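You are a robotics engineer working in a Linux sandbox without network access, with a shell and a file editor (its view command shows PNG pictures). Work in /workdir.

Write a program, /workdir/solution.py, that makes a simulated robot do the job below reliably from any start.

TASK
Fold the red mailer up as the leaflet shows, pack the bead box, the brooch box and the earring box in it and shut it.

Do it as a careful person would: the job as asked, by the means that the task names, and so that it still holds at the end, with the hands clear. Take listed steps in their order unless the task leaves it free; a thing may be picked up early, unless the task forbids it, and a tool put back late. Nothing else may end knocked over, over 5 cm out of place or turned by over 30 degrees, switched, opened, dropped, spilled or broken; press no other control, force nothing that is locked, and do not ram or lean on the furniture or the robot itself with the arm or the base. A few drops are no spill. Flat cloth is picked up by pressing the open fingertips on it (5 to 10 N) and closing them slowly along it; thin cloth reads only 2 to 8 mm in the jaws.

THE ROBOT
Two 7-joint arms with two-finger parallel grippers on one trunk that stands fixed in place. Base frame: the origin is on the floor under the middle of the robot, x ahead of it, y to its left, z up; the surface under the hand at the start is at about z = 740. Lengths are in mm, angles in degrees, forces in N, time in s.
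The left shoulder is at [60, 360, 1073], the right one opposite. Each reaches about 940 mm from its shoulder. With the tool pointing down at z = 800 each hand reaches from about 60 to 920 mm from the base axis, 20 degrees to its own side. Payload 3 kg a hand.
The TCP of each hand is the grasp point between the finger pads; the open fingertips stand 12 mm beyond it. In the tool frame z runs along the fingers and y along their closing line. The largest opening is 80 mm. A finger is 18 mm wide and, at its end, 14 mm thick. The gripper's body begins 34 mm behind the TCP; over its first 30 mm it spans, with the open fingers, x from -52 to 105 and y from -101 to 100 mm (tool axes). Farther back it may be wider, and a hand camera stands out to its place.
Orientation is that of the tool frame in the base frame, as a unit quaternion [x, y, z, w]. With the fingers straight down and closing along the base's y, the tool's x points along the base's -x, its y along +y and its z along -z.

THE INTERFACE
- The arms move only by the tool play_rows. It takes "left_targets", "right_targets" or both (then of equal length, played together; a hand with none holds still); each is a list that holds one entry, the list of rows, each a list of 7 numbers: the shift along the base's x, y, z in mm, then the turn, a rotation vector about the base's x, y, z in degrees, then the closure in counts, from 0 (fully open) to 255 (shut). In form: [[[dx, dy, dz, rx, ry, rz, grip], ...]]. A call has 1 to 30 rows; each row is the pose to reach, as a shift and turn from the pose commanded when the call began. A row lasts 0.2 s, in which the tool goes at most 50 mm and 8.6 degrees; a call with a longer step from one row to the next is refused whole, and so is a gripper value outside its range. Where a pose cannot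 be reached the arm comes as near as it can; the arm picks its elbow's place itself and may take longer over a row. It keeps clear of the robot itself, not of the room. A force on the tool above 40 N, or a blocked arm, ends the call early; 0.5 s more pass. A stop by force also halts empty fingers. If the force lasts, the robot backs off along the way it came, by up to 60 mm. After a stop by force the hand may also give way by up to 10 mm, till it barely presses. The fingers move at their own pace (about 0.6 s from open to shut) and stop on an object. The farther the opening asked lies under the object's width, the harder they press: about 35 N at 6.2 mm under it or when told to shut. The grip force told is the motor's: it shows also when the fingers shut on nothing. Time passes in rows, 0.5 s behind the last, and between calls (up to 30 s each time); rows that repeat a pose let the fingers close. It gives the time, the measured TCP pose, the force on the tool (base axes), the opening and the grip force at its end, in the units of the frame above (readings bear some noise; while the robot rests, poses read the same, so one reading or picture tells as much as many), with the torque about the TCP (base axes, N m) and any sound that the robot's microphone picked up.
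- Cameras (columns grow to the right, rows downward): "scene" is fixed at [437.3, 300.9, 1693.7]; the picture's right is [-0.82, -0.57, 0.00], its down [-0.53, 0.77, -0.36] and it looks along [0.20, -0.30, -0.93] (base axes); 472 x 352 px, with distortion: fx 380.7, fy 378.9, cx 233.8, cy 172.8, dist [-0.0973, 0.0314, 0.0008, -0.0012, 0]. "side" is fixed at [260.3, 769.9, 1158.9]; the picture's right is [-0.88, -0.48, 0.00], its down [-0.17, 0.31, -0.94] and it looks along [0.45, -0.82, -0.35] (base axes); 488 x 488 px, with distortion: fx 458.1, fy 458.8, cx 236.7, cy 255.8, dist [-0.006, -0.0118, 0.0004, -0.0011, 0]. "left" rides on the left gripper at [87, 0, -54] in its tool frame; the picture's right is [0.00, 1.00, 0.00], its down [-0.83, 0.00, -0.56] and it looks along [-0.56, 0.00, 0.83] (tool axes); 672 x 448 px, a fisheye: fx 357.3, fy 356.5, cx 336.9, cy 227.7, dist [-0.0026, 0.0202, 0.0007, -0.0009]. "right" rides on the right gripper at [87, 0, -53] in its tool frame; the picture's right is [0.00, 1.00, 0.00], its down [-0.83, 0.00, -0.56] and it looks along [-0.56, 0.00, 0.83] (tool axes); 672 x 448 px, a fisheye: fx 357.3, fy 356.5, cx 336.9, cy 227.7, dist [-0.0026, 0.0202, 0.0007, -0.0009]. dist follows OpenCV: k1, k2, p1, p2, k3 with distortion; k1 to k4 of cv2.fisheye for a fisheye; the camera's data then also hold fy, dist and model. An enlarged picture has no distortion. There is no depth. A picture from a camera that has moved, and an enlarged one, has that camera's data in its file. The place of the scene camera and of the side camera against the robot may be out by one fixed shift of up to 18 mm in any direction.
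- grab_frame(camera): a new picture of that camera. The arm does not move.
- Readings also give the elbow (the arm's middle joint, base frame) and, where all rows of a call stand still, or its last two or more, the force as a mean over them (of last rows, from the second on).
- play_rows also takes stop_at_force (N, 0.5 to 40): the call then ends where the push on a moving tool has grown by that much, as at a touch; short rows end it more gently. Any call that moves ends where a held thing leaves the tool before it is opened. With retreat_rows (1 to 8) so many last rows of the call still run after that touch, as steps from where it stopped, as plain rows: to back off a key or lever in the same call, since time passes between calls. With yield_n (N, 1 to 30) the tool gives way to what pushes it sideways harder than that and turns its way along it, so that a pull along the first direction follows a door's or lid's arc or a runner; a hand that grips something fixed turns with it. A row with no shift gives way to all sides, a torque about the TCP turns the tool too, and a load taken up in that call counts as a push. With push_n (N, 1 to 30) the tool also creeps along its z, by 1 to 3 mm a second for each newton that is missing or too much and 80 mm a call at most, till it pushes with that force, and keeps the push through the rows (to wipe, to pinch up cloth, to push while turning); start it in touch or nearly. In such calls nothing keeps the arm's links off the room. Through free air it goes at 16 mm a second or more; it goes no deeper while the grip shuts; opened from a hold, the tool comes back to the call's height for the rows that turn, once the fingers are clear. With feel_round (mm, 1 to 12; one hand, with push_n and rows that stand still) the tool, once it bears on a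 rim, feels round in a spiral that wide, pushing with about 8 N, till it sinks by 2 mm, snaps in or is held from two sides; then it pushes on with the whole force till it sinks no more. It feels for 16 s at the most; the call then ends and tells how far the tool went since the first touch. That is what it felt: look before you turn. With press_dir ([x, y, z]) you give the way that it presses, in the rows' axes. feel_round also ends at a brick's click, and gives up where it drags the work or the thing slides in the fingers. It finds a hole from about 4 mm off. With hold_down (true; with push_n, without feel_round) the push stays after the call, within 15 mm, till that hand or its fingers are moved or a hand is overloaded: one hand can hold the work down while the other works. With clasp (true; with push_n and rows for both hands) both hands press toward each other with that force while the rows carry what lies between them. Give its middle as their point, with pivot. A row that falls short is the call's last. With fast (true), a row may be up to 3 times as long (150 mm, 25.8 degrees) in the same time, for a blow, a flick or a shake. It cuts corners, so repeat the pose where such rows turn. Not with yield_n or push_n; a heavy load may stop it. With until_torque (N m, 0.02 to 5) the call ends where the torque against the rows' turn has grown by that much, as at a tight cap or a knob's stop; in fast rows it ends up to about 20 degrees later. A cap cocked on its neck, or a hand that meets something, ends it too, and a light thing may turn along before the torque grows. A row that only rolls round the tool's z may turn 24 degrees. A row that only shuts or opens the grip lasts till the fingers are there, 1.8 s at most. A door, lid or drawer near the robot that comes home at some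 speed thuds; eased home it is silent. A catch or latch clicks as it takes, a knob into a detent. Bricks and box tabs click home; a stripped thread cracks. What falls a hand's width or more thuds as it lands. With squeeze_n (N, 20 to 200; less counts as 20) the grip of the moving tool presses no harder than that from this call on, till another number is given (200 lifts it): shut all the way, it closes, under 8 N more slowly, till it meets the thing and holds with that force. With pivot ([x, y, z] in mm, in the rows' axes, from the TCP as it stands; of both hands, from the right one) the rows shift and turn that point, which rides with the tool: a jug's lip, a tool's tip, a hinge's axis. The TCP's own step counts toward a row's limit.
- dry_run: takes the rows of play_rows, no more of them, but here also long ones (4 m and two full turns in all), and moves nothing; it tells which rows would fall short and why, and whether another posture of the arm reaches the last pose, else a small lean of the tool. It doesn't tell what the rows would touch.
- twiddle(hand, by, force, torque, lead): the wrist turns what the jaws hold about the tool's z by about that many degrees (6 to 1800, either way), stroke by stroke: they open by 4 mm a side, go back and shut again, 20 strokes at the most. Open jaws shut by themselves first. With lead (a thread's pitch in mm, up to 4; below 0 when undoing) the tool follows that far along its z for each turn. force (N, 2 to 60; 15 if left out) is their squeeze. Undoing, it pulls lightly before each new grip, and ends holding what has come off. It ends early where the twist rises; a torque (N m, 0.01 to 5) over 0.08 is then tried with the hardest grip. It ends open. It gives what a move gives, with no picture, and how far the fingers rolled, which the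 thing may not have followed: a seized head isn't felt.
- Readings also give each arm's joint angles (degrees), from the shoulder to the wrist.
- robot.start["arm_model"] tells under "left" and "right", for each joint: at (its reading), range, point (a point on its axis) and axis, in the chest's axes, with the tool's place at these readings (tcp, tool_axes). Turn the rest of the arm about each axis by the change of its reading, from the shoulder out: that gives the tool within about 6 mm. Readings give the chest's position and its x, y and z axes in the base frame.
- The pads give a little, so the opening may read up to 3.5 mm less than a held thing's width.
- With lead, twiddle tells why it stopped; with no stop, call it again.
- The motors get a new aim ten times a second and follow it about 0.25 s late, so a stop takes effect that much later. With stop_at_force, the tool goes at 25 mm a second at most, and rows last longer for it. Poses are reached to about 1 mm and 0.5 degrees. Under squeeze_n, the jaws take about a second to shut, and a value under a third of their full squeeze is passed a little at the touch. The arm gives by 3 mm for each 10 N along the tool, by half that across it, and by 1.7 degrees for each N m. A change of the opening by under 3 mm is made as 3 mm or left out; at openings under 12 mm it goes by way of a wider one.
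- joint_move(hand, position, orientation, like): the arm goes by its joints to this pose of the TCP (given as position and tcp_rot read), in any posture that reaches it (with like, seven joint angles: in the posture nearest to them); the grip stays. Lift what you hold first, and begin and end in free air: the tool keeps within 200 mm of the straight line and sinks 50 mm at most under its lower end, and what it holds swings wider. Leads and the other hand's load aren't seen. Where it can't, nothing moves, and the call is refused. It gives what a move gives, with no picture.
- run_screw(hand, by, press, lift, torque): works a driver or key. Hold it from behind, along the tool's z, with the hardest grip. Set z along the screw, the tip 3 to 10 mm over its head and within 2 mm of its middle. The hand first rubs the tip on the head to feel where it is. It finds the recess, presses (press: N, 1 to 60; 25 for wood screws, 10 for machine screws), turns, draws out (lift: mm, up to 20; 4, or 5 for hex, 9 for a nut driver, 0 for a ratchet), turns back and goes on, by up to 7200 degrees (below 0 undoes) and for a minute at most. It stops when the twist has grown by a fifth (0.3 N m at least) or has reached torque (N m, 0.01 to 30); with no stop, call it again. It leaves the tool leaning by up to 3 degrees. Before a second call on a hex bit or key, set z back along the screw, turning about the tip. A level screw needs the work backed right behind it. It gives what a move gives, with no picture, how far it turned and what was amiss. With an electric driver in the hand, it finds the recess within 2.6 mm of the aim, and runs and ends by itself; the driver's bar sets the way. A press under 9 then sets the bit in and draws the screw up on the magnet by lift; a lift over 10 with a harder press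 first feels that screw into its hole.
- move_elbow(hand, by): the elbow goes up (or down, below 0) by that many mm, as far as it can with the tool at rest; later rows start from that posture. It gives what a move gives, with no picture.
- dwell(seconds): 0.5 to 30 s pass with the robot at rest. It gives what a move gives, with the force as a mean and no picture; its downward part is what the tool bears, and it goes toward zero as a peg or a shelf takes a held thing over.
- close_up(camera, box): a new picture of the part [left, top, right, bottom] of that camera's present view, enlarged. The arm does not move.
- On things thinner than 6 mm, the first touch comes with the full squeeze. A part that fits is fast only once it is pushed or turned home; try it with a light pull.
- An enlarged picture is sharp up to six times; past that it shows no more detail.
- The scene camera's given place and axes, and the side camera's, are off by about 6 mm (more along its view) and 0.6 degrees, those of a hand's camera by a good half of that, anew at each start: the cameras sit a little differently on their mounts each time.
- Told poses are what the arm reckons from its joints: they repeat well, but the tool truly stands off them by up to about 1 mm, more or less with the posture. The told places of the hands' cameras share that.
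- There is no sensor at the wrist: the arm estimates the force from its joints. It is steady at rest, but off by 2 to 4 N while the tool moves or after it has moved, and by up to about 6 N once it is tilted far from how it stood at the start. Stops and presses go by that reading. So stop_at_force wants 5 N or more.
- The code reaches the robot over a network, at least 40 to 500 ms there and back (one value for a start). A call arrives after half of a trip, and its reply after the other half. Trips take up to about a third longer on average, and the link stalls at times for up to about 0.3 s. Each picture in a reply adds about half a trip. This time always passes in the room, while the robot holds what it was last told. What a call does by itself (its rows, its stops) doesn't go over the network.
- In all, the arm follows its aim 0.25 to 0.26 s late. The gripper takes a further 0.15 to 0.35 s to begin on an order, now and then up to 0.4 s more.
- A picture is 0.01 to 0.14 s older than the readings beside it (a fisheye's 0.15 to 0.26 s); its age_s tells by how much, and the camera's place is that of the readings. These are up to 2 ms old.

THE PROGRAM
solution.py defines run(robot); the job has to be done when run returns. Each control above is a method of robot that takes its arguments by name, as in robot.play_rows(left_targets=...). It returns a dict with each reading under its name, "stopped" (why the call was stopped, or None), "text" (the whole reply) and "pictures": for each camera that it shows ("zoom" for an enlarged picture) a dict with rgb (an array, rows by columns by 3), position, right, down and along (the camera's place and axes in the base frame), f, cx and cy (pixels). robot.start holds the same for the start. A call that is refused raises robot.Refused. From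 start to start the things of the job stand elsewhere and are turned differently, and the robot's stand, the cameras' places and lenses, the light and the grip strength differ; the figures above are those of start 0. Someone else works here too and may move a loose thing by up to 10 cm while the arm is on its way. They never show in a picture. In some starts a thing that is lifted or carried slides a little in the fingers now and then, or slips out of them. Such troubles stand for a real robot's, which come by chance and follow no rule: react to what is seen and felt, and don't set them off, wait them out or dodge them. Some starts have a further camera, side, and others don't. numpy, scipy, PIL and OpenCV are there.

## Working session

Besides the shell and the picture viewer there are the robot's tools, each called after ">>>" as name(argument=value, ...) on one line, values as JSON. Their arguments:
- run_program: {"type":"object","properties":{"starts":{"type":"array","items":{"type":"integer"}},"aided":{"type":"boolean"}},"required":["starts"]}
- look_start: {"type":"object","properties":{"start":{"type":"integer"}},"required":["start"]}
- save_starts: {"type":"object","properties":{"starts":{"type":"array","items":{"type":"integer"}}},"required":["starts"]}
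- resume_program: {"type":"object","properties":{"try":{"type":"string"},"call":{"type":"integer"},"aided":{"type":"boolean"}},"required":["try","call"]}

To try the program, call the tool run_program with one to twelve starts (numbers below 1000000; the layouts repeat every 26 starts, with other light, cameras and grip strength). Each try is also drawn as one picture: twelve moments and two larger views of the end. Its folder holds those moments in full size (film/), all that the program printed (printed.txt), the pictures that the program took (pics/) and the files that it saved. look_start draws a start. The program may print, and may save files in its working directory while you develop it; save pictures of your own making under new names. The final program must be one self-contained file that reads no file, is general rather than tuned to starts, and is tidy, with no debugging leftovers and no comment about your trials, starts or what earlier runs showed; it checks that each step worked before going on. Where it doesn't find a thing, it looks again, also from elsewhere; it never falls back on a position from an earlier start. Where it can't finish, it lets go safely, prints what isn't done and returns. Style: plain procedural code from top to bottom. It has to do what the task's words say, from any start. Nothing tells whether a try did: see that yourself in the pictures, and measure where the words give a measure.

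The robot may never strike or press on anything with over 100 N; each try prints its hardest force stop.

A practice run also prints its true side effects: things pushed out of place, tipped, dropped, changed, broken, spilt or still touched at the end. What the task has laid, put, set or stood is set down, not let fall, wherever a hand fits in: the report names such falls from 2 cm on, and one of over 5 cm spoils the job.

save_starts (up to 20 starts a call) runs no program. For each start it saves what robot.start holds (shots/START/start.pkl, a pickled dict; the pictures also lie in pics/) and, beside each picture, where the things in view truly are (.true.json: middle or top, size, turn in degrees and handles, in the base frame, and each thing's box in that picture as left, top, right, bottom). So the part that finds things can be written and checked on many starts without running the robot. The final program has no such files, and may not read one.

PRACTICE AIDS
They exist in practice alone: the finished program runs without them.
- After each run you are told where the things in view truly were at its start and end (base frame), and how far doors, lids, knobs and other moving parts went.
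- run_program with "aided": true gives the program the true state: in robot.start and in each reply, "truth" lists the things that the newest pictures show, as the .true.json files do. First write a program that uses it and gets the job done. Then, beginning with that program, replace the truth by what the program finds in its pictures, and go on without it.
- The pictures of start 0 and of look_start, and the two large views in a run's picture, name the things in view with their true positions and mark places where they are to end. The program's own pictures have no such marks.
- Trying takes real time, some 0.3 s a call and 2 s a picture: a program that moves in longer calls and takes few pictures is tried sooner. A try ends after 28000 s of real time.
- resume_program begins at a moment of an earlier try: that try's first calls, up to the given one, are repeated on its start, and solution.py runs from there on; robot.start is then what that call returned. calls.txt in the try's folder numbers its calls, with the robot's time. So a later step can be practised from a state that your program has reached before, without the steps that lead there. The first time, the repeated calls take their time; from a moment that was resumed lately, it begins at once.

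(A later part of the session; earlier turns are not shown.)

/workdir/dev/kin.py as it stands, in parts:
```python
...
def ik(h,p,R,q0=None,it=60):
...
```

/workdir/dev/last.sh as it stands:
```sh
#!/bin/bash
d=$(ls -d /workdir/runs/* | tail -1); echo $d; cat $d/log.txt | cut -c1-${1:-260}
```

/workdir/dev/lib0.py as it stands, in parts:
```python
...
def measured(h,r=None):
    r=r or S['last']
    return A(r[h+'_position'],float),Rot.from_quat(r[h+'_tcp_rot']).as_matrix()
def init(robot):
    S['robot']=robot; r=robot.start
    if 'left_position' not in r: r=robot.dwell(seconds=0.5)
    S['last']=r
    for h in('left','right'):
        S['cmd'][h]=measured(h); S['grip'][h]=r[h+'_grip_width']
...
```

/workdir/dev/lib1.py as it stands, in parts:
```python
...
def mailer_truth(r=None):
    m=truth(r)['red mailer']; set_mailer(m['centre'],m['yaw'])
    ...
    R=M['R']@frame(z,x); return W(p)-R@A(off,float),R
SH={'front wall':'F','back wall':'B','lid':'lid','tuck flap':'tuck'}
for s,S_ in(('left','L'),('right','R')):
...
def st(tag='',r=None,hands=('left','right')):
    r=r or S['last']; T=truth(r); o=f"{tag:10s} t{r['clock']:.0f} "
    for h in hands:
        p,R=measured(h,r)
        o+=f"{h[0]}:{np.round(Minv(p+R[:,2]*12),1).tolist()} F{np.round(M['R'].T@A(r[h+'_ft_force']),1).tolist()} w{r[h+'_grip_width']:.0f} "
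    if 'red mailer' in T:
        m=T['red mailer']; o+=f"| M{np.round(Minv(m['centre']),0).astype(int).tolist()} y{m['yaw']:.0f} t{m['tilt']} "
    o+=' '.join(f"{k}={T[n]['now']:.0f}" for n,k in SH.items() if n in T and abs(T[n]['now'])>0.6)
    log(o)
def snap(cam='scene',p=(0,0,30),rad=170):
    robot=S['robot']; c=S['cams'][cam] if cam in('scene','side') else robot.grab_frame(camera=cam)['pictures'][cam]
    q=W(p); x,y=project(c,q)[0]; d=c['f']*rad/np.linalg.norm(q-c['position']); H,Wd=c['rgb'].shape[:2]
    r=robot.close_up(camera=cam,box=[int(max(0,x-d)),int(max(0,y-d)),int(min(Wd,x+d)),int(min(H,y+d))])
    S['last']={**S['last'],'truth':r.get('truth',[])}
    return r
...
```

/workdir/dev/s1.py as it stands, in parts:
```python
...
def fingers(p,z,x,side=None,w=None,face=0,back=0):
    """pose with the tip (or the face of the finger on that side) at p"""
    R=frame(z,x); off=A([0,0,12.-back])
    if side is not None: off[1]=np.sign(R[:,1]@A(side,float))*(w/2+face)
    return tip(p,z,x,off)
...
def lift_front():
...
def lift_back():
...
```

>>> run_program(starts=[2], aided=true)

```text
start 2: the program ran to its end; ended at 93 s after 61 calls; force stops 0; side effects: order box is still touched; picture: runs/015_start2/film.png
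truly, at the start (base frame, mm): red mailer middle [618.0, -208.0, 741.0], turned -133.0 degrees; bead box middle [713.0, 137.0, 754.0], turned -70.0 degrees; red mailer inside top [621.0, -211.0, 743.0], turned -133.0 degrees; brooch box middle [638.0, 116.0, 754.0], turned -75.0 degrees; earring box middle [563.0, 96.0, 754.0], turned -79.0 degrees; narrow plywood board middle [638.0, 116.0, 743.0], turned -75.0 degrees; red mailer back wall middle [679.0, -265.0, 741.0], turned to -0.0 degrees (shut 90.0, open 0.0); red mailer right back ear middle [604.0, -342.0, 741.0], turned to 0.0 degrees (shut 90.0, open 0.0); red mailer right outer wall middle [536.0, -296.0, 741.0], turned to -0.0 degrees (shut 90.0, open 0.0); red mailer lid middle [738.0, -320.0, 741.0], turned to -0.0 degrees (shut 90.0, open 0.0); red mailer front wall middle [558.0, -151.0, 741.0], turned to 0.0 degrees (shut 90.0, open 0.0); red mailer left back ear middle [751.0, -185.0, 741.0], turned to 0.0 degrees (shut 90.0, open 0.0); red mailer right lid wing middle [670.0, -393.0, 741.0], turned to 0.0 degrees (shut 90.0, open 0.0); red mailer right wall top middle [512.0, -321.0, 741.0], turned to -0.0 degrees (shut 90.0, open 0.0); red mailer left outer wall middle [700.0, -120.0, 741.0], turned to -0.0 degrees (shut 90.0, open 0.0); red mailer right front ear middle [485.0, -231.0, 741.0], turned to -0.0 degrees (shut 90.0, open 0.0)
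truly, at the end (base frame, mm): red mailer middle [607.0, -200.0, 741.0], turned -126.0 degrees; bead box middle [713.0, 137.0, 754.0], turned -70.0 degrees; red mailer inside top [611.0, -203.0, 743.0], turned -126.0 degrees; brooch box middle [638.0, 116.0, 754.0], turned -75.0 degrees; earring box middle [563.0, 96.0, 754.0], turned -79.0 degrees; red mailer front wall middle [549.0, -158.0, 765.0], turned to 49.0 degrees (shut 90.0, open 0.0); red mailer left outer wall middle [678.0, -103.0, 742.0], turned to 0.0 degrees (shut 90.0, open 0.0); red mailer back wall middle [675.0, -249.0, 742.0], turned to 0.5 degrees (shut 90.0, open 0.0); red mailer left front ear middle [613.0, -72.0, 764.0], turned to 0.1 degrees (shut 90.0, open 0.0); red mailer left back ear middle [737.0, -162.0, 742.0], turned to 0.2 degrees (shut 90.0, open 0.0); red mailer left wall top middle [699.0, -75.0, 742.0], turned to -0.0 degrees (shut 90.0, open 0.0); red mailer right lid wing middle [681.0, -378.0, 742.0], turned to 0.0 degrees (shut 90.0, open 0.0); red mailer right outer wall middle [537.0, -297.0, 742.0], turned to 0.0 degrees (shut 90.0, open 0.0); red mailer right front ear middle [487.0, -245.0, 764.0], turned to 0.1 degrees (shut 90.0, open 0.0); red mailer left inner wall middle [719.0, -48.0, 742.0], turned to -0.0 degrees (shut 90.0, open 0.0); red mailer right back ear middle [610.0, -335.0, 742.0], turned to 0.0 degrees (shut 90.0, open 0.0)
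truly, parts that move: red mailer back wall turns from 90 (shut) to 0 (open) degrees: -0 at the start, -0 to 10.7 on the way, 0.5 at the end; red mailer right back ear turns from 90 (shut) to 0 (open) degrees: 0 at the start, 0 to 0 on the way, 0 at the end; red mailer right outer wall turns from 90 (shut) to 0 (open) degrees: -0 at the start, -0 to 0.1 on the way, 0 at the end; red mailer lid turns from 90 (shut) to 0 (open) degrees: -0 at the start, -0.7 to 7.2 on the way, -0.7 at the end; red mailer front wall turns from 90 (shut) to 0 (open) degrees: 0 at the start, 0 to 101.4 on the way, 49 at the end; red mailer left back ear turns from 90 (shut) to 0 (open) degrees: 0 at the start, 0 to 0.2 on the way, 0.2 at the end; red mailer right lid wing turns from 90 (shut) to 0 (open) degrees: 0 at the start, 0 to 0 on the way, 0 at the end; red mailer right wall top turns from 90 (shut) to 0 (open) degrees: -0 at the start, -0 to -0 on the way, -0 at the end
```

```bash
/workdir/dev/last.sh
```

```text
/workdir/runs/015_start2
hold       t4 r:[-0.2, 0.6, 3.5] F[3.2, -2.6, 8.6] w80 | M[0, 0, 1] y-133 t0 
dragged    t7 r:[16.1, -42.3, 3.4] F[-0.5, 1.1, 7.3] w80 | M[4, -17, 1] y-126 t0 
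{'c': array([ 603., -199.,  740.]), 'R': array([[-0.59399343,  0.80446989,  0.        ],
       [-0.80446989, -0.59399343, -0.        ],
       [-0.        ,  0.        ,  1.        ]])}
hold       t23 r:[0.4, 9.7, 8.0] F[3.7, -3.5, 15.1] w80 | M[0, 0, 1] y-126 t0 
felt9      t35 l:[-30.5, -165.2, 0.5] F[-1.0, -9.9, 3.9] w78 | M[0, 2, 1] y-127 t0 
arc10      t37 l:[-30.5, -163.9, 8.8] F[-2.4, -5.1, -0.8] w79 | M[0, 4, 1] y-127 t0 F=7
arc30      t39 l:[-30.8, -156.6, 29.2] F[-1.3, -8.3, -0.2] w79 | M[-1, 4, 1] y-127 t0 F=27
arc45      t41 l:[-31.0, -146.3, 43.9] F[-1.3, -10.3, 3.4] w78 | M[-1, 4, 1] y-127 t0 F=43
top        t44 l:[-29.5, -91.7, 53.1] F[1.4, -3.1, 4.4] w80 r:[-0.0, 13.1, 8.1] F[3.3, 3.2, 12.5] w80 | M[-1, 4, 1] y-127 t0 F=101
rest       t49 l:[-30.0, -183.4, 120.1] F[-0.2, -1.0, 0.5] w80 r:[0.2, 12.4, 97.6] F[0.3, -0.1, 1.1] w80 | M[-1, 3, 1] y-127 t0 F=49
hold       t61 l:[-29.7, -9.3, 3.4] F[1.1, -2.1, 11.4] w80 | M[0, 0, 1] y-127 t0 F=49
felt9      t73 r:[123.2, 232.7, 0.9] F[3.3, 2.8, -0.1] w80 | M[-1, 1, 1] y-126 t0 F=49
arc6       t75 l:[-30.3, -8.7, 3.5] F[-1.2, -2.1, 11.5] w80 r:[122.5, 231.2, 19.0] F[2.1, 0.1, -1.5] w80 | M[-1, 1, 1] y-126 t0 F=49 B=4 lid=3
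arc15      t77 l:[-30.5, -8.4, 3.5] F[-1.1, -0.4, 10.4] w80 r:[121.7, 225.6, 46.7] F[0.7, -0.5, -1.3] w80 | M[-1, 1, 1] y-126 t0 F=49 B=11 lid=7
arc30      t79 l:[-30.4, -8.4, 3.5] F[-1.4, -0.8, 10.9] w80 r:[120.6, 207.3, 90.3] F[-0.2, -1.0, 0.2] w80 | M[-1, 1, 1] y-126 t0 F=49
arc45      t82 l:[-30.4, -8.4, 3.5] F[-1.2, -0.6, 10.8] w80 r:[120.0, 179.3, 127.5] F[-0.1, -1.9, -1.1] w80 | M[-1, 1, 1] y-126 t0 F=49
arc60      t84 l:[-30.3, -8.3, 3.5] F[-1.3, -0.8, 10.7] w80 r:[119.6, 141.5, 156.1] F[-0.3, -1.0, 1.0] w80 | M[-1, 1, 1] y-126 t0 F=49
arc75      t87 l:[-30.3, -8.3, 3.5] F[-1.6, -0.6, 10.5] w80 r:[118.4, 97.6, 173.9] F[0.1, -1.6, -0.1] w80 | M[-1, 1, 1] y-126 t0 F=49 lid=-1
down       t90 l:[-30.3, -8.4, 3.5] F[-1.3, -1.1, 11.1] w80 r:[119.6, 189.7, 115.9] F[1.5, -2.7, 0.5] w80 | M[-1, 1, 1] y-126 t0 F=49
rest       t93 l:[-30.2, -8.4, 3.5] F[-1.2, -0.2, 10.9] w80 r:[157.0, 189.9, 115.6] F[0.3, -1.6, -0.5] w80 | M[-1, 1, 1] y-126 t0 F=49
```

```bash
cd /workdir/runs/015_start2; ls -l --time-style=full-iso . pics film | awk '{print $7,$9}' | head -60; nproc; uptime
```

```text
 
 
00:00:00.000000000 calls.txt
08:36:51.568493535 film
00:00:00.000000000 film.png
08:36:14.790254494 log.txt
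08:36:03.954996162 pics
08:33:27.542205849 printed.txt
08:33:26.868149366 solution.py
 
 
 
00:00:00.000000000 00_0s.png
00:00:00.000000000 01_7s.png
00:00:00.000000000 02_15s.png
00:00:00.000000000 03_26s.png
00:00:00.000000000 04_31s.png
00:00:00.000000000 05_44s.png
00:00:00.000000000 06_49s.png
00:00:00.000000000 07_61s.png
00:00:00.000000000 08_67s.png
00:00:00.000000000 09_79s.png
00:00:00.000000000 10_87s.png
00:00:00.000000000 11_93s.png
 
 
 
00:00:00.000000000 000_left.json
00:00:00.000000000 000_left.png
00:00:00.000000000 000_right.json
00:00:00.000000000 000_right.png
00:00:00.000000000 000_scene.json
00:00:00.000000000 000_scene.png
00:00:00.000000000 000_side.json
00:00:00.000000000 000_side.png
00:00:00.000000000 001_scene.json
00:00:00.000000000 001_scene.png
00:00:00.000000000 002_side.json
00:00:00.000000000 002_side.png
00:00:00.000000000 003_zoom.json
00:00:00.000000000 003_zoom.png
00:00:00.000000000 071_zoom.json
00:00:00.000000000 071_zoom.png
00:00:00.000000000 072_zoom.json
00:00:00.000000000 072_zoom.png
2
 08:42:05 up  1:17,  0 users,  load average: 0.00, 0.00, 0.00
```

View /workdir/runs/015_start2/film.png

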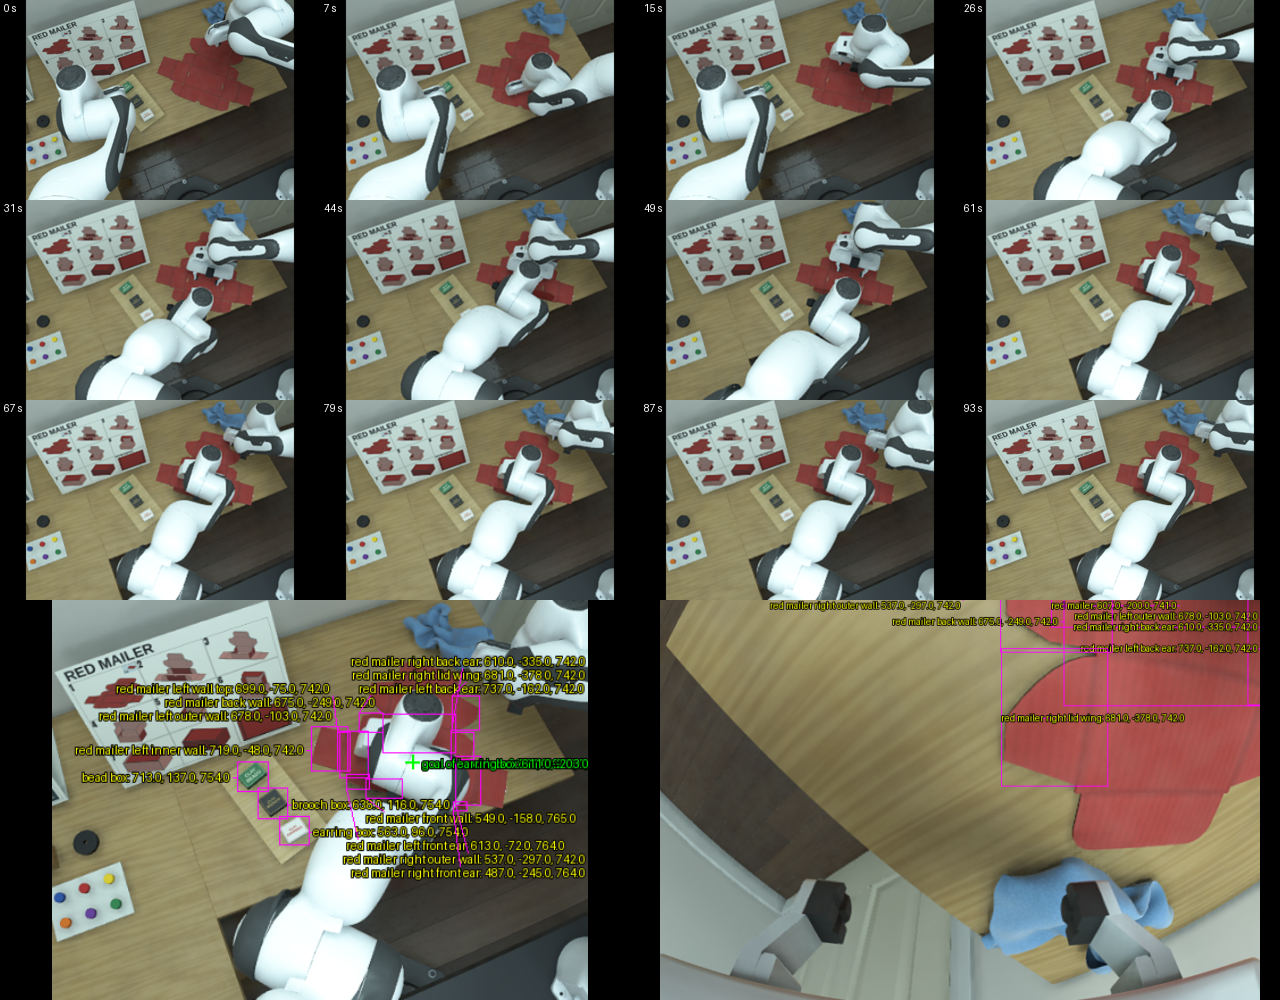

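```bash
cd /workdir/dev; for g in osmesa egl; do MUJOCO_GL=$g timeout 20 python3 -c "
import mujoco
m=mujoco.MjModel.from_xml_string('<mujoco><worldbody><geom size=\"1\"/></worldbody></mujoco>')
r=mujoco.Renderer(m,100,100); print('ok')" 2>&1 | tail -1; done
python3 - <<'E'
from lib0 import *
F=pickle.load(open('../runs/004_start9/fingers.pkl','rb'))
cv2.imwrite('../v/c.png',np.vstack([np.hstack([F[0][3]['rgb'],F[1][3]['rgb']]),np.hstack([F[0][4]['rgb'][:672],F[1][4]['rgb'][:672]])])[:,:,::-1])
print(F[0][4]['rgb'].shape)
E
```

```text
AttributeError: 'NoneType' object has no attribute 'glGetError'
AttributeError: 'NoneType' object has no attribute 'eglQueryString'
(672, 672, 3)
```

View /workdir/v/c.png

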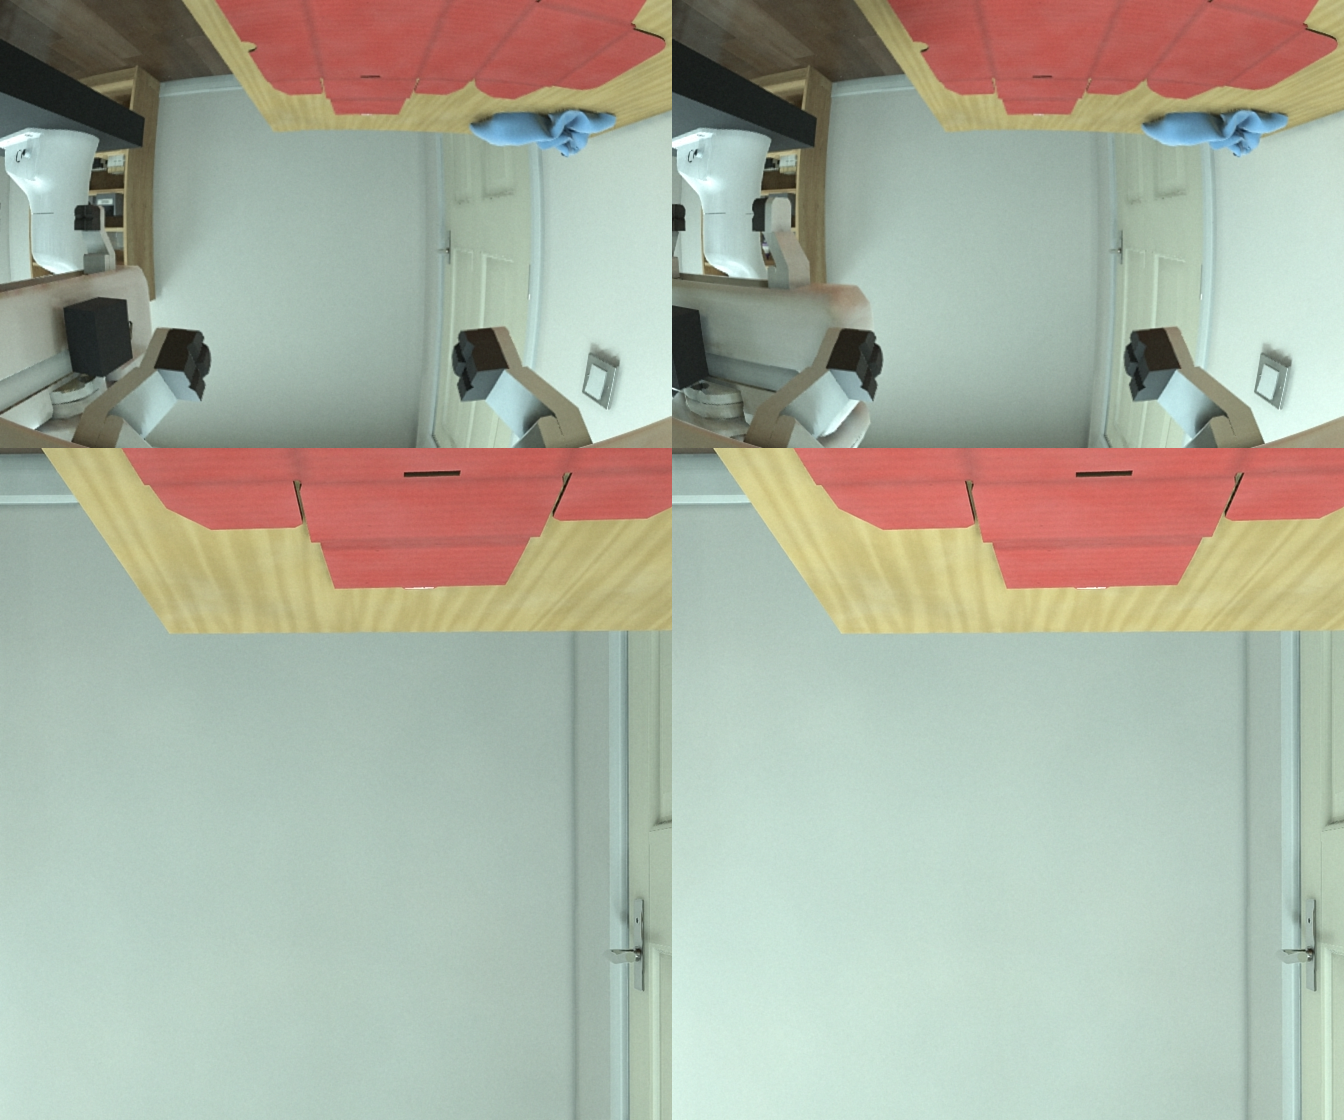

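```bash
cd /workdir/dev; cat > sim.py <<'E'
"""rough stand-in for the robot and the mailer, for trying paths"""
import numpy as np, mujoco, cv2, pickle, copy
from scipy.spatial.transform import Rotation as Rot
from scipy.spatial import ConvexHull
import kin
A=np.array; T=2.7
def mir(P): return [(-u,v) for u,v in P]
def rect(u0,u1,v0,v1): return [(u0,v0),(u1,v0),(u1,v1),(u0,v1)]
PAN=[('base',None,None,None,rect(-87,87,-50.3,50.3),0),
 ('front wall','base',(0,-51.5),(-1,0),rect(-84,84,-114.5,-52.8),170),
 ('back wall','base',(0,51.5),(1,0),rect(-84,84,52.8,113.3),170),
 ('lid','back wall',(0,114.6),(1,0),rect(-77,77,115.9,213),154),
 ('tuck flap','lid',(0,214),(1,0),[(-73.5,215.3),(73.5,215.3),(73.5,252),(69,264),(57,271),(-57,271),(-69,264),(-73.5,252)],147)]
ear=[(86.3,54.8),(128,54.8),(132.5,59),(132.5,97.7),(106.5,111.2),(86.3,112.7)]
wing=[(78.3,118),(92,122),(106,130),(118,143),(127,160),(131,175),(132,190),(78.3,210)]
for s,n in((1,'right'),(-1,'left')):
    f=(lambda P:P) if s>0 else mir; ax=(0,-s)
    PAN+=[(n+' front ear','front wall',(85*s,-83),ax,f([(u,-v) for u,v in ear]),58),(n+' back ear','back wall',(85*s,83),ax,f(ear),58),
      (n+' outer wall','base',(88.3*s,0),ax,f(rect(89.6,150.5,-53,53)),106),(n+' wall top',n+' outer wall',(151.3*s,0),ax,f(rect(152,157.5,-49,49)),100),
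      (n+' inner wall',n+' wall top',(158.2*s,0),ax,f([(159,-49),(219.3,-46),(219.3,46),(159,49)]),98),(n+' lid wing','lid',(77*s,164),ax,f(wing),92)]
def box(x0,x1,y0,y1,z0,z1): return [(x,y,z) for x in(x0,x1) for y in(y0,y1) for z in(z0,z1)]
def cyl(r,z0,z1): return [(r*np.cos(a),r*np.sin(a),z) for a in np.arange(12)*np.pi/6 for z in(z0,z1)]
HAND={'body':box(-22,22,-101,101,-34,-40)+box(-31,31,-100,100,-45,-100),'blk':box(-52,-28,-19,19,-43,-85),
 'cam':[(87+a*0.83+b*0.56,y,-54+a*0.56-b*0.83) for a in(-14,14) for b in(0,26) for y in(-15,15)],
 'rod':box(30,36,-4,4,-100,-108)+box(88,94,-4,4,-66,-74),'wrist':cyl(50,-100,-290)}
FING=[(x,y,z) for x,z in((-9,9.5),(9,9.5),(-6.5,12),(6.5,12)) for y in(0,14)]+box(-9,9,0,1,-6,-5)+box(-10.5,10.5,8,25,-25,-40)
def vs(P): return ' '.join(f'{c/1000:.5f}' for p in P for c in p)
class Refused(Exception): pass
class Robot:
    Refused=Refused
    def __init__(s,c=(575,-190),yaw=-95,mu=0.7,k=0.003,setf=0.52,ik=False,boxes=()):
        s.k=k; s.setf=setf; s.ik=ik; s.shots=[]; s.worst={}
        assets=''; s.mesh={}
        def mesh(n,P,extra=''):
            nonlocal assets; assets+=f'<mesh name="{n}" vertex="{vs(P)}"/>'; s.mesh[n]=A(P,float); return f'<geom name="{n}" type="mesh" mesh="{n}" {extra}/>'
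        def body(p):
            n,par,piv,ax,P,L=p; area=ConvexHull(P).volume
            x=f'<body name="{n}"'+(f' pos="{c[0]/1000} {c[1]/1000} {(740+T/2)/1000}" euler="0 0 {yaw}"><freejoint/>' if par is None else
              f'><joint name="{n}" pos="{piv[0]/1000} {piv[1]/1000} 0" axis="{ax[0]} {ax[1]} 0" stiffness="{k*57.3*L/170}" damping="{0.006*L/170}" armature="2e-5" range="-60 178"/>')
            x+=mesh(n,[(u,v,z) for u,v in P for z in(-T/2,T/2)],f'mass="{area*0.5e-6}"')
            return x+''.join(body(q) for q in PAN if q[1]==n)+'</body>'
        w=body(PAN[0])
        for h in('left','right'):
            ct='contype="2" conaffinity="1"'
            w+=f'<body name="{h}0" gravcomp="1"><inertial pos="0 0 0" mass="0.5" diaginertia=".003 .003 .003"/>'+''.join(f'<joint name="{h}{i}" type="slide" axis="{a}" stiffness="6700" damping="130"/>' for i,a in enumerate(('1 0 0','0 1 0','0 0 1')))
            w+=f'<joint name="{h}b" type="ball" stiffness="34" damping="0.7"/><body name="{h}" gravcomp="1"><inertial pos="0 0 0" mass="0.5" diaginertia=".003 .003 .003"/><joint name="{h}z" type="slide" axis="0 0 1" stiffness="6700" damping="130"/>'
            w+=''.join(mesh(h+' '+n,P,ct) for n,P in HAND.items())
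            for sg in(1,-1): w+=f'<body name="{h}f{sg}" gravcomp="1"><joint name="{h}f{sg}" type="slide" axis="0 {sg} 0" damping="60" armature="0.2"/>'+mesh(f'{h} finger{sg}',[(x,y*sg,z) for x,y,z in FING],ct+' mass="0.05"')+'</body>'
            w+='</body></body>'
        for i,(p,a,sz) in enumerate(boxes):
            w+=f'<body name="box{i}" pos="{p[0]/1000} {p[1]/1000} 0.748" euler="0 0 {a}"><freejoint/>'+mesh(f'box{i}',box(-sz[0]/2,sz[0]/2,-sz[1]/2,sz[1]/2,-8,8),'mass="0.025"')+'</body>'
        act=''.join(f'<position joint="{h}f1" kp="22000" forcerange="-70 70"/>' for h in('left','right'))
        eq=''.join(f'<joint joint1="{h}f1" joint2="{h}f-1" solref="0.002 1"/>' for h in('left','right'))
        xml=f'''<mujoco><option timestep="0.001" integrator="implicitfast" cone="elliptic" impratio="10"><flag multiccd="enable"/></option>
        <default><geom friction="{mu}" solref="0.003 1" solimp="0.97 0.995 0.001"/></default><asset>{assets}</asset>
        <worldbody><geom name="table" type="plane" size="2 2 .1" pos="0 0 0.74"/>{w}</worldbody><equality>{eq}</equality><actuator>{act}</actuator></mujoco>'''
        s.m=m=mujoco.MjModel.from_xml_string(xml); s.d=mujoco.MjData(m)
        s.hq=A([m.joint(p[0]).qposadr[0] for p in PAN[1:]]); s.names=[p[0] for p in PAN[1:]]; s.top=np.zeros(len(s.hq)); s.locked={}
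        s.cmd={'left':(A([533.9,313.6,991.7]),Rot.from_quat([0,1,0,0])),'right':(A([555.,-180.8,995.8]),Rot.from_quat([0,1,0,0]))}
        s.w={'left':80.,'right':80.}; s.wt=dict(s.w); s.q={h:A(kin.AM[h]['at'],float) for h in s.w}
        for h in s.cmd:
            s.aim(h,*s.cmd[h]); a=m.joint(h+'0').qposadr[0]; s.d.qpos[a:a+7]=m.qpos_spring[a:a+7]; s.d.qpos[a+8:a+10]=0.04
        s.d.ctrl[:]=0.04; s.notes=[]; s.run(0.2); s.start=s.reply()
    def aim(s,h,p,R):
        a=s.m.joint(h+'0').qposadr[0]; q=R.as_quat(); s.m.qpos_spring[a:a+3]=p/1000; s.m.qpos_spring[a+3:a+7]=q[[3,0,1,2]]
    def force(s,h):
        a=s.m.joint(h+'0').qposadr[0]; v=s.m.joint(h+'0').dofadr[0]
        return 6700*(s.d.qpos[a:a+3]-s.m.qpos_spring[a:a+3])+130*s.d.qvel[v:v+3]
    def run(s,t,f=None):
        n=int(round(t/0.005)); m,d=s.m,s.d
        for i in range(n):
            if f: f((i+1)/n)
            for j,h in enumerate(('left','right')):
                s.w[h]+=np.clip(s.wt[h]-s.w[h],-0.65,0.65); d.ctrl[j]=s.w[h]/2000
            mujoco.mj_step(m,d,5)
            s.top=np.maximum(s.top,d.qpos[s.hq]); m.qpos_spring[s.hq]=s.setf*s.top
            for side in('left','right'):
                ii=[s.names.index(side+n) for n in(' outer wall',' wall top',' inner wall')]; a=np.degrees(d.qpos[s.hq[ii]])
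                if side not in s.locked and a[0]>84 and a.sum()>265: s.locked[side]=ii; s.notes.append('click '+side)
                if side in s.locked:
                    m.qpos_spring[s.hq[ii]]=np.pi/2
                    for k in ii: m.jnt_stiffness[m.joint(s.names[k]).id]=3
        for i in range(d.ncon):
            c=d.contact[i]; a,b=m.geom(c.geom1).name,m.geom(c.geom2).name
            if any(k in a+b for k in(' body',' blk',' cam',' rod',' wrist')):
                F=np.zeros(6); mujoco.mj_contactForce(m,d,i,F); k=a+'/'+b
                if F[0]>0.05: s.worst[k]=max(s.worst.get(k,0),round(F[0],1))
    def gap(s):
        g=[(mujoco.mj_geomDistance(s.m,s.d,s.m.geom('left '+a).id,s.m.geom('right '+b).id,0.2,None),a,b) for a in('body','cam','wrist','blk') for b in('body','cam','wrist','blk')]
        return min(g)
    def reply(s,stopped=None):
        m,d=s.m,s.d; r={'clock':round(d.time,1),'stopped':stopped,'pictures':{}}
        for h in s.cmd:
            b=d.body(h); r[h+'_position']=b.xpos*1000; r[h+'_tcp_rot']=b.xquat[[1,2,3,0]].copy(); r[h+'_ft_force']=s.force(h)
            r[h+'_grip_width']=float(d.joint(h+'f1').qpos[0]+d.joint(h+'f-1').qpos[0])*1000
        b=d.body('base'); R=b.xmat.reshape(3,3)
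        r['truth']=[{'name':'red mailer','centre':b.xpos*1000,'yaw':np.degrees(np.arctan2(R[1,0],R[0,0])),'tilt':int(round(np.degrees(np.arccos(min(1,R[2,2])))))}]
        r['truth']+=[{'name':'red mailer '+n,'now':np.degrees(d.qpos[q]),'pivot':d.joint(n).xanchor*1000} for n,q in zip(s.names,s.hq)]
        if s.worst: s.notes.append('hit '+str({k:float(v) for k,v in s.worst.items()})); s.worst={}
        r['text']='\n'.join(s.notes+([stopped] if stopped else [])) or 'clock'; s.notes=[]
        return r
    def play_rows(s,left_targets=None,right_targets=None,**kw):
        rows={h:A(v[0]) for h,v in(('left',left_targets),('right',right_targets)) if v}; c0=dict(s.cmd); stop=None; bad={}; near=(1,)
        for i in range(len(next(iter(rows.values())))):
            old=dict(s.cmd); dr={}
            for h,v in rows.items():
                s.cmd[h]=(c0[h][0]+v[i,:3],Rot.from_rotvec(v[i,3:6],degrees=True)*c0[h][1]); s.wt[h]=80*(1-v[i,6]/255)
                dr[h]=(s.cmd[h][1]*old[h][1].inv()).as_rotvec()
                if np.linalg.norm(s.cmd[h][0]-old[h][0])>50.01 or np.linalg.norm(dr[h])>np.radians(24.1): raise Refused('long row')
                if s.ik:
                    s.q[h],e,er,pts=kin.ik(h,s.cmd[h][0],s.cmd[h][1].as_matrix(),s.q[h],10)
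                    if e>3 or er>2 or pts[5][2]<800: bad[h]=(round(e),round(er),np.round(s.q[h]).astype(int).tolist(),int(pts[5][2]))
            qs={h:(Rot.from_rotvec(np.outer(np.arange(1,41)/40,dr[h]))*old[h][1]).as_quat()[:,[3,0,1,2]] for h in rows}
            ad={h:s.m.joint(h+'0').qposadr[0] for h in rows}
            def f(t):
                for h in rows:
                    a=ad[h]; s.m.qpos_spring[a:a+3]=(old[h][0]+t*(s.cmd[h][0]-old[h][0]))/1000; s.m.qpos_spring[a+3:a+7]=qs[h][int(round(t*40))-1]
            s.run(0.2,f); near=min(near,s.gap())
            for h in s.cmd:
                if np.linalg.norm(s.force(h))>45: stop=f'force {h} row {i} {np.round(s.force(h))}'
            if stop:
                for h in s.cmd: s.cmd[h]=(s.d.body(h).xpos*1000,s.cmd[h][1]); s.aim(h,*s.cmd[h])
                break
        if bad: s.notes.append(f'IK {bad}')
        if near[0]<0.02: s.notes.append(f'hands near {near[0]*1000:.0f} {near[1:]}')
        s.run(0.5); return s.reply(stop)
    def dwell(s,seconds): s.run(min(seconds,1)); return s.reply()
    def state(s): return copy.deepcopy((s.d.qpos,s.m.qpos_spring,s.m.jnt_stiffness,s.top,s.locked,s.cmd,s.w,s.wt,s.q))
    def restore(s,x):
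        s.d.qpos[:],s.m.qpos_spring[:],s.m.jnt_stiffness[:],s.top,s.locked,s.cmd,s.w,s.wt,s.q=copy.deepcopy(x); s.d.qvel[:]=0; s.run(0.1); s.start=s.reply()
    def shot(s,tag,views=((-50,28),),focus=(0,20,60),k=0.85,n=360):
        b=s.d.body('base'); Rb=b.xmat.reshape(3,3); yaw=np.degrees(np.arctan2(Rb[1,0],Rb[0,0])); Rm=Rot.from_euler('z',yaw,degrees=True).as_matrix(); c=A([*b.xpos[:2]*1000,740])+Rm@A(focus,float)
        for az,el in views:
            a,e=np.radians(az),np.radians(el); eye=Rm@A([np.cos(a)*np.cos(e),np.sin(a)*np.cos(e),np.sin(e)]); rt=Rm@A([-np.sin(a),np.cos(a),0]); up=np.cross(eye,rt)
            im=np.full((n,n,3),225,np.uint8); zb=np.full((n,n),-1e9); X,Y=np.meshgrid(np.arange(n),np.arange(n))
            for name,P in s.mesh.items():
                bb=s.d.body(s.m.geom(name).bodyid[0]); Q=(P@bb.xmat.reshape(3,3).T+bb.xpos*1000-c)@A([rt,-up,eye]).T*k+[n/2,n/2,0]; hull=ConvexHull(Q)
                col=A((60,60,200) if name in s.names or name=='base' else (60,160,60) if name.startswith('box') else (90,90,90) if 'finger' in name or 'cam' in name or 'blk' in name else (220,190,150) if 'left' in name else (170,220,220))
                for tri,eq in zip(hull.simplices,hull.equations):
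                    if eq[2]<0.02: continue
                    mk=np.zeros((n,n),np.uint8); cv2.fillConvexPoly(mk,np.round(Q[tri,:2]*8).astype(np.int32),1,shift=3); mk=mk>0
                    z=np.minimum(-(eq[0]*X[mk]+eq[1]*Y[mk]+eq[3])/eq[2],Q[tri,2].max()); ok=z>zb[mk]; yy,xx=Y[mk][ok],X[mk][ok]; zb[yy,xx]=z[ok]
                    im[yy,xx]=col*(0.62+0.38*(eq[:3]@[-0.45,-0.7,0.55]))
            cv2.putText(im,tag,(4,14),0,0.5,(0,0,0),1); s.shots.append(im)
    def sheet(s,f='/workdir/v/s.png',per=4):
        I=s.shots+[s.shots[0]*0]*(-len(s.shots)%per); cv2.imwrite(f,np.vstack([np.hstack(I[i:i+per]) for i in range(0,len(I),per)]))
def load(*files):
    g={}
    for f in files: exec(open('/workdir/dev/'+f).read(),g)
    g['log']=print; g['snap']=lambda *a,**k:None; g['cams']=lambda r:None
    return g
E
cat > l1.py <<'E'
import sim,time
g=sim.load('lib0.py','lib1.py','s1.py'); globals().update(g)
r=sim.Robot(ik=True); t=time.time()
init(r); mailer_truth(r.start); lift_front(); r.shot('F'); lift_back(); r.shot('B'); r.sheet(); print(time.time()-t)
E
python3 l1.py
```

```text
  ! 12.5 hit {'lid/right cam': 7.1}
hold       t12 r:[0.0, 9.6, 6.5] F[0.0, -1.9, 14.0] w80 | M[0, 0, 1] y-95 t0 Lbe=1 Lw=1 Rbe=1 Rw=1
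  ! 14.4 hit {'lid/right cam': 7.1}
  ! 15.7 hands near 0 ('blk', 'body') hit {'lid/right cam': 7.0}
  ! 16.8 hands near 0 ('blk', 'body') hit {'lid/right cam': 7.1}
  ! 17.5 hit {'lid/right cam': 7.0}
  ! 18.2 hit {'lid/right cam': 7.0}
  ! 18.9 hit {'lid/right cam': 7.0}
  ! 19.6 hands near 0 ('blk', 'blk') hit {'lid/right cam': 6.9}
  ! 20.3 hit {'lid/right cam': 6.9}
felt4      t20 l:[-30.1, -168.3, 0.5] F[-0.4, -8.6, 0.9] w79 | M[0, 0, 2] y-95 t0 B=-1 Lbe=1 Lw=1 Rbe=1 Rw=1
  ! 22.0 hands near 0 ('blk', 'body') hit {'lid/right cam': 6.9}
arc10      t22 l:[-30.1, -167.0, 11.1] F[-0.4, -6.3, 0.9] w79 | M[0, 1, 1] y-95 t0 F=9 Lbe=1 Lw=1 Rbe=1 Rw=1
  ! 24.1 hands near 0 ('body', 'blk') hit {'lid/right cam': 6.8}
arc30      t24 l:[-30.0, -159.5, 31.5] F[-0.3, -6.4, 2.7] w79 | M[0, 1, 1] y-95 t0 F=29 Lbe=1 Lw=1 Rbe=1 Rw=1
  ! 25.8 hit {'lid/right cam': 6.8}
arc45      t26 l:[-30.0, -149.4, 44.8] F[-0.2, -6.4, 4.8] w79 | M[0, 1, 1] y-95 t0 F=44 Lbe=1 Lw=1 Rbe=1 Rw=1
  ! 28.7 hands near 0 ('body', 'blk') hit {'lid/right cam': 6.8}
top        t29 l:[-30.0, -90.6, 60.2] F[0.1, 3.9, 30.2] w80 r:[0.0, 10.1, 6.6] F[0.1, 0.7, 13.5] w80 | M[0, 1, 1] y-95 t0 F=103 Lbe=1 Lo=2 Lt=-1 Lw=1 Rbe=1 Ro=1 Rt=-1 Rw=1
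  ! 31.4 hands near 0 ('body', 'wrist') hit {'lid/right cam': 7.0}
  ! 32.5 hit {'lid/right cam': 3.4}
rest       t34 l:[-30.0, -184.0, 120.0] F[-0.0, 0.0, 0.0] w80 r:[0.0, 10.0, 96.5] F[0.0, 0.0, 0.0] w80 | M[0, 1, 1] y-95 t0 F=53
  ! 36.5 hands near 0 ('body', 'body')
hold       t45 l:[-30.0, -10.0, 2.7] F[0.0, -0.0, 18.3] w80 | M[0, 0, 1] y-95 t0 F=53 Lbe=1 Lt=-1
  ! 48.3 hands near 0 ('body', 'body')
  ! 50.4 hands near 0 ('body', 'body')
felt4      t52 r:[127.1, 231.6, 0.4] F[4.1, 0.6, 0.7] w80 | M[0, 0, 1] y-95 t0 F=53 Lbe=1 Lt=-1
arc6       t54 l:[-30.2, -10.0, 2.6] F[-1.1, -0.3, 18.2] w80 r:[126.5, 230.5, 19.0] F[1.3, -0.0, -0.1] w80 | M[0, 0, 1] y-95 t0 F=53 B=2 lid=5 tuck=2 Lo=1 Ro=1 Rt=-1
arc15      t55 l:[-30.2, -10.0, 2.6] F[-1.1, -0.1, 18.2] w80 r:[126.1, 225.3, 46.7] F[1.0, -0.1, -0.2] w80 | M[0, 0, 1] y-95 t0 F=53 B=9 lid=8 tuck=2 Lo=1 Lt=-1 Ro=1 Rt=-1
  ! 57.5 hands near 0 ('wrist', 'body')
arc30      t58 l:[-30.2, -10.0, 2.6] F[-1.1, 0.0, 18.2] w80 r:[125.3, 207.4, 90.2] F[-0.0, 0.0, 0.0] w80 | M[0, 0, 1] y-95 t0 F=53 B=1 lid=1 tuck=1 Lbe=1 Lo=1 Lt=-1
arc45      t60 l:[-30.1, -10.0, 2.6] F[-0.7, -0.0, 18.2] w80 r:[124.7, 178.8, 127.5] F[0.0, 0.0, 0.0] w80 | M[0, 0, 1] y-95 t0 F=53 B=3 lid=4 tuck=1 Lo=1 Lt=-1 Ro=1 Rt=-1
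arc60      t62 l:[-30.1, -10.0, 2.6] F[-0.6, -0.0, 18.2] w80 r:[124.1, 141.5, 156.1] F[-0.0, 0.0, 0.0] w80 | M[0, 0, 1] y-95 t0 F=53 B=3 lid=4 tuck=1 Lo=1 Lt=-1 Ro=1 Rt=-1
arc75      t64 l:[-30.1, -10.0, 2.6] F[-0.4, -0.0, 18.2] w80 r:[123.5, 98.1, 174.1] F[-0.0, 0.0, 0.0] w80 | M[0, 0, 1] y-95 t0 F=53 B=3 lid=4 tuck=1 Lo=1 Lt=-1 Ro=1 Rt=-1
down       t67 l:[-30.1, -10.0, 2.6] F[-0.4, -0.0, 18.2] w80 r:[123.5, 189.4, 115.9] F[-0.0, 0.0, -0.0] w80 | M[0, 0, 1] y-95 t0 F=53 B=3 lid=4 tuck=1 Lo=1 Lt=-1 Ro=1 Rt=-1
rest       t69 l:[-30.1, -10.0, 2.6] F[-0.4, -0.1, 18.2] w80 r:[157.5, 189.4, 115.9] F[-0.0, 0.0, 0.0] w80 | M[0, 0, 1] y-95 t0 F=53 B=3 lid=4 tuck=1 Lo=1 Lt=-1 Ro=1 Rt=-1
15.903152227401733
```

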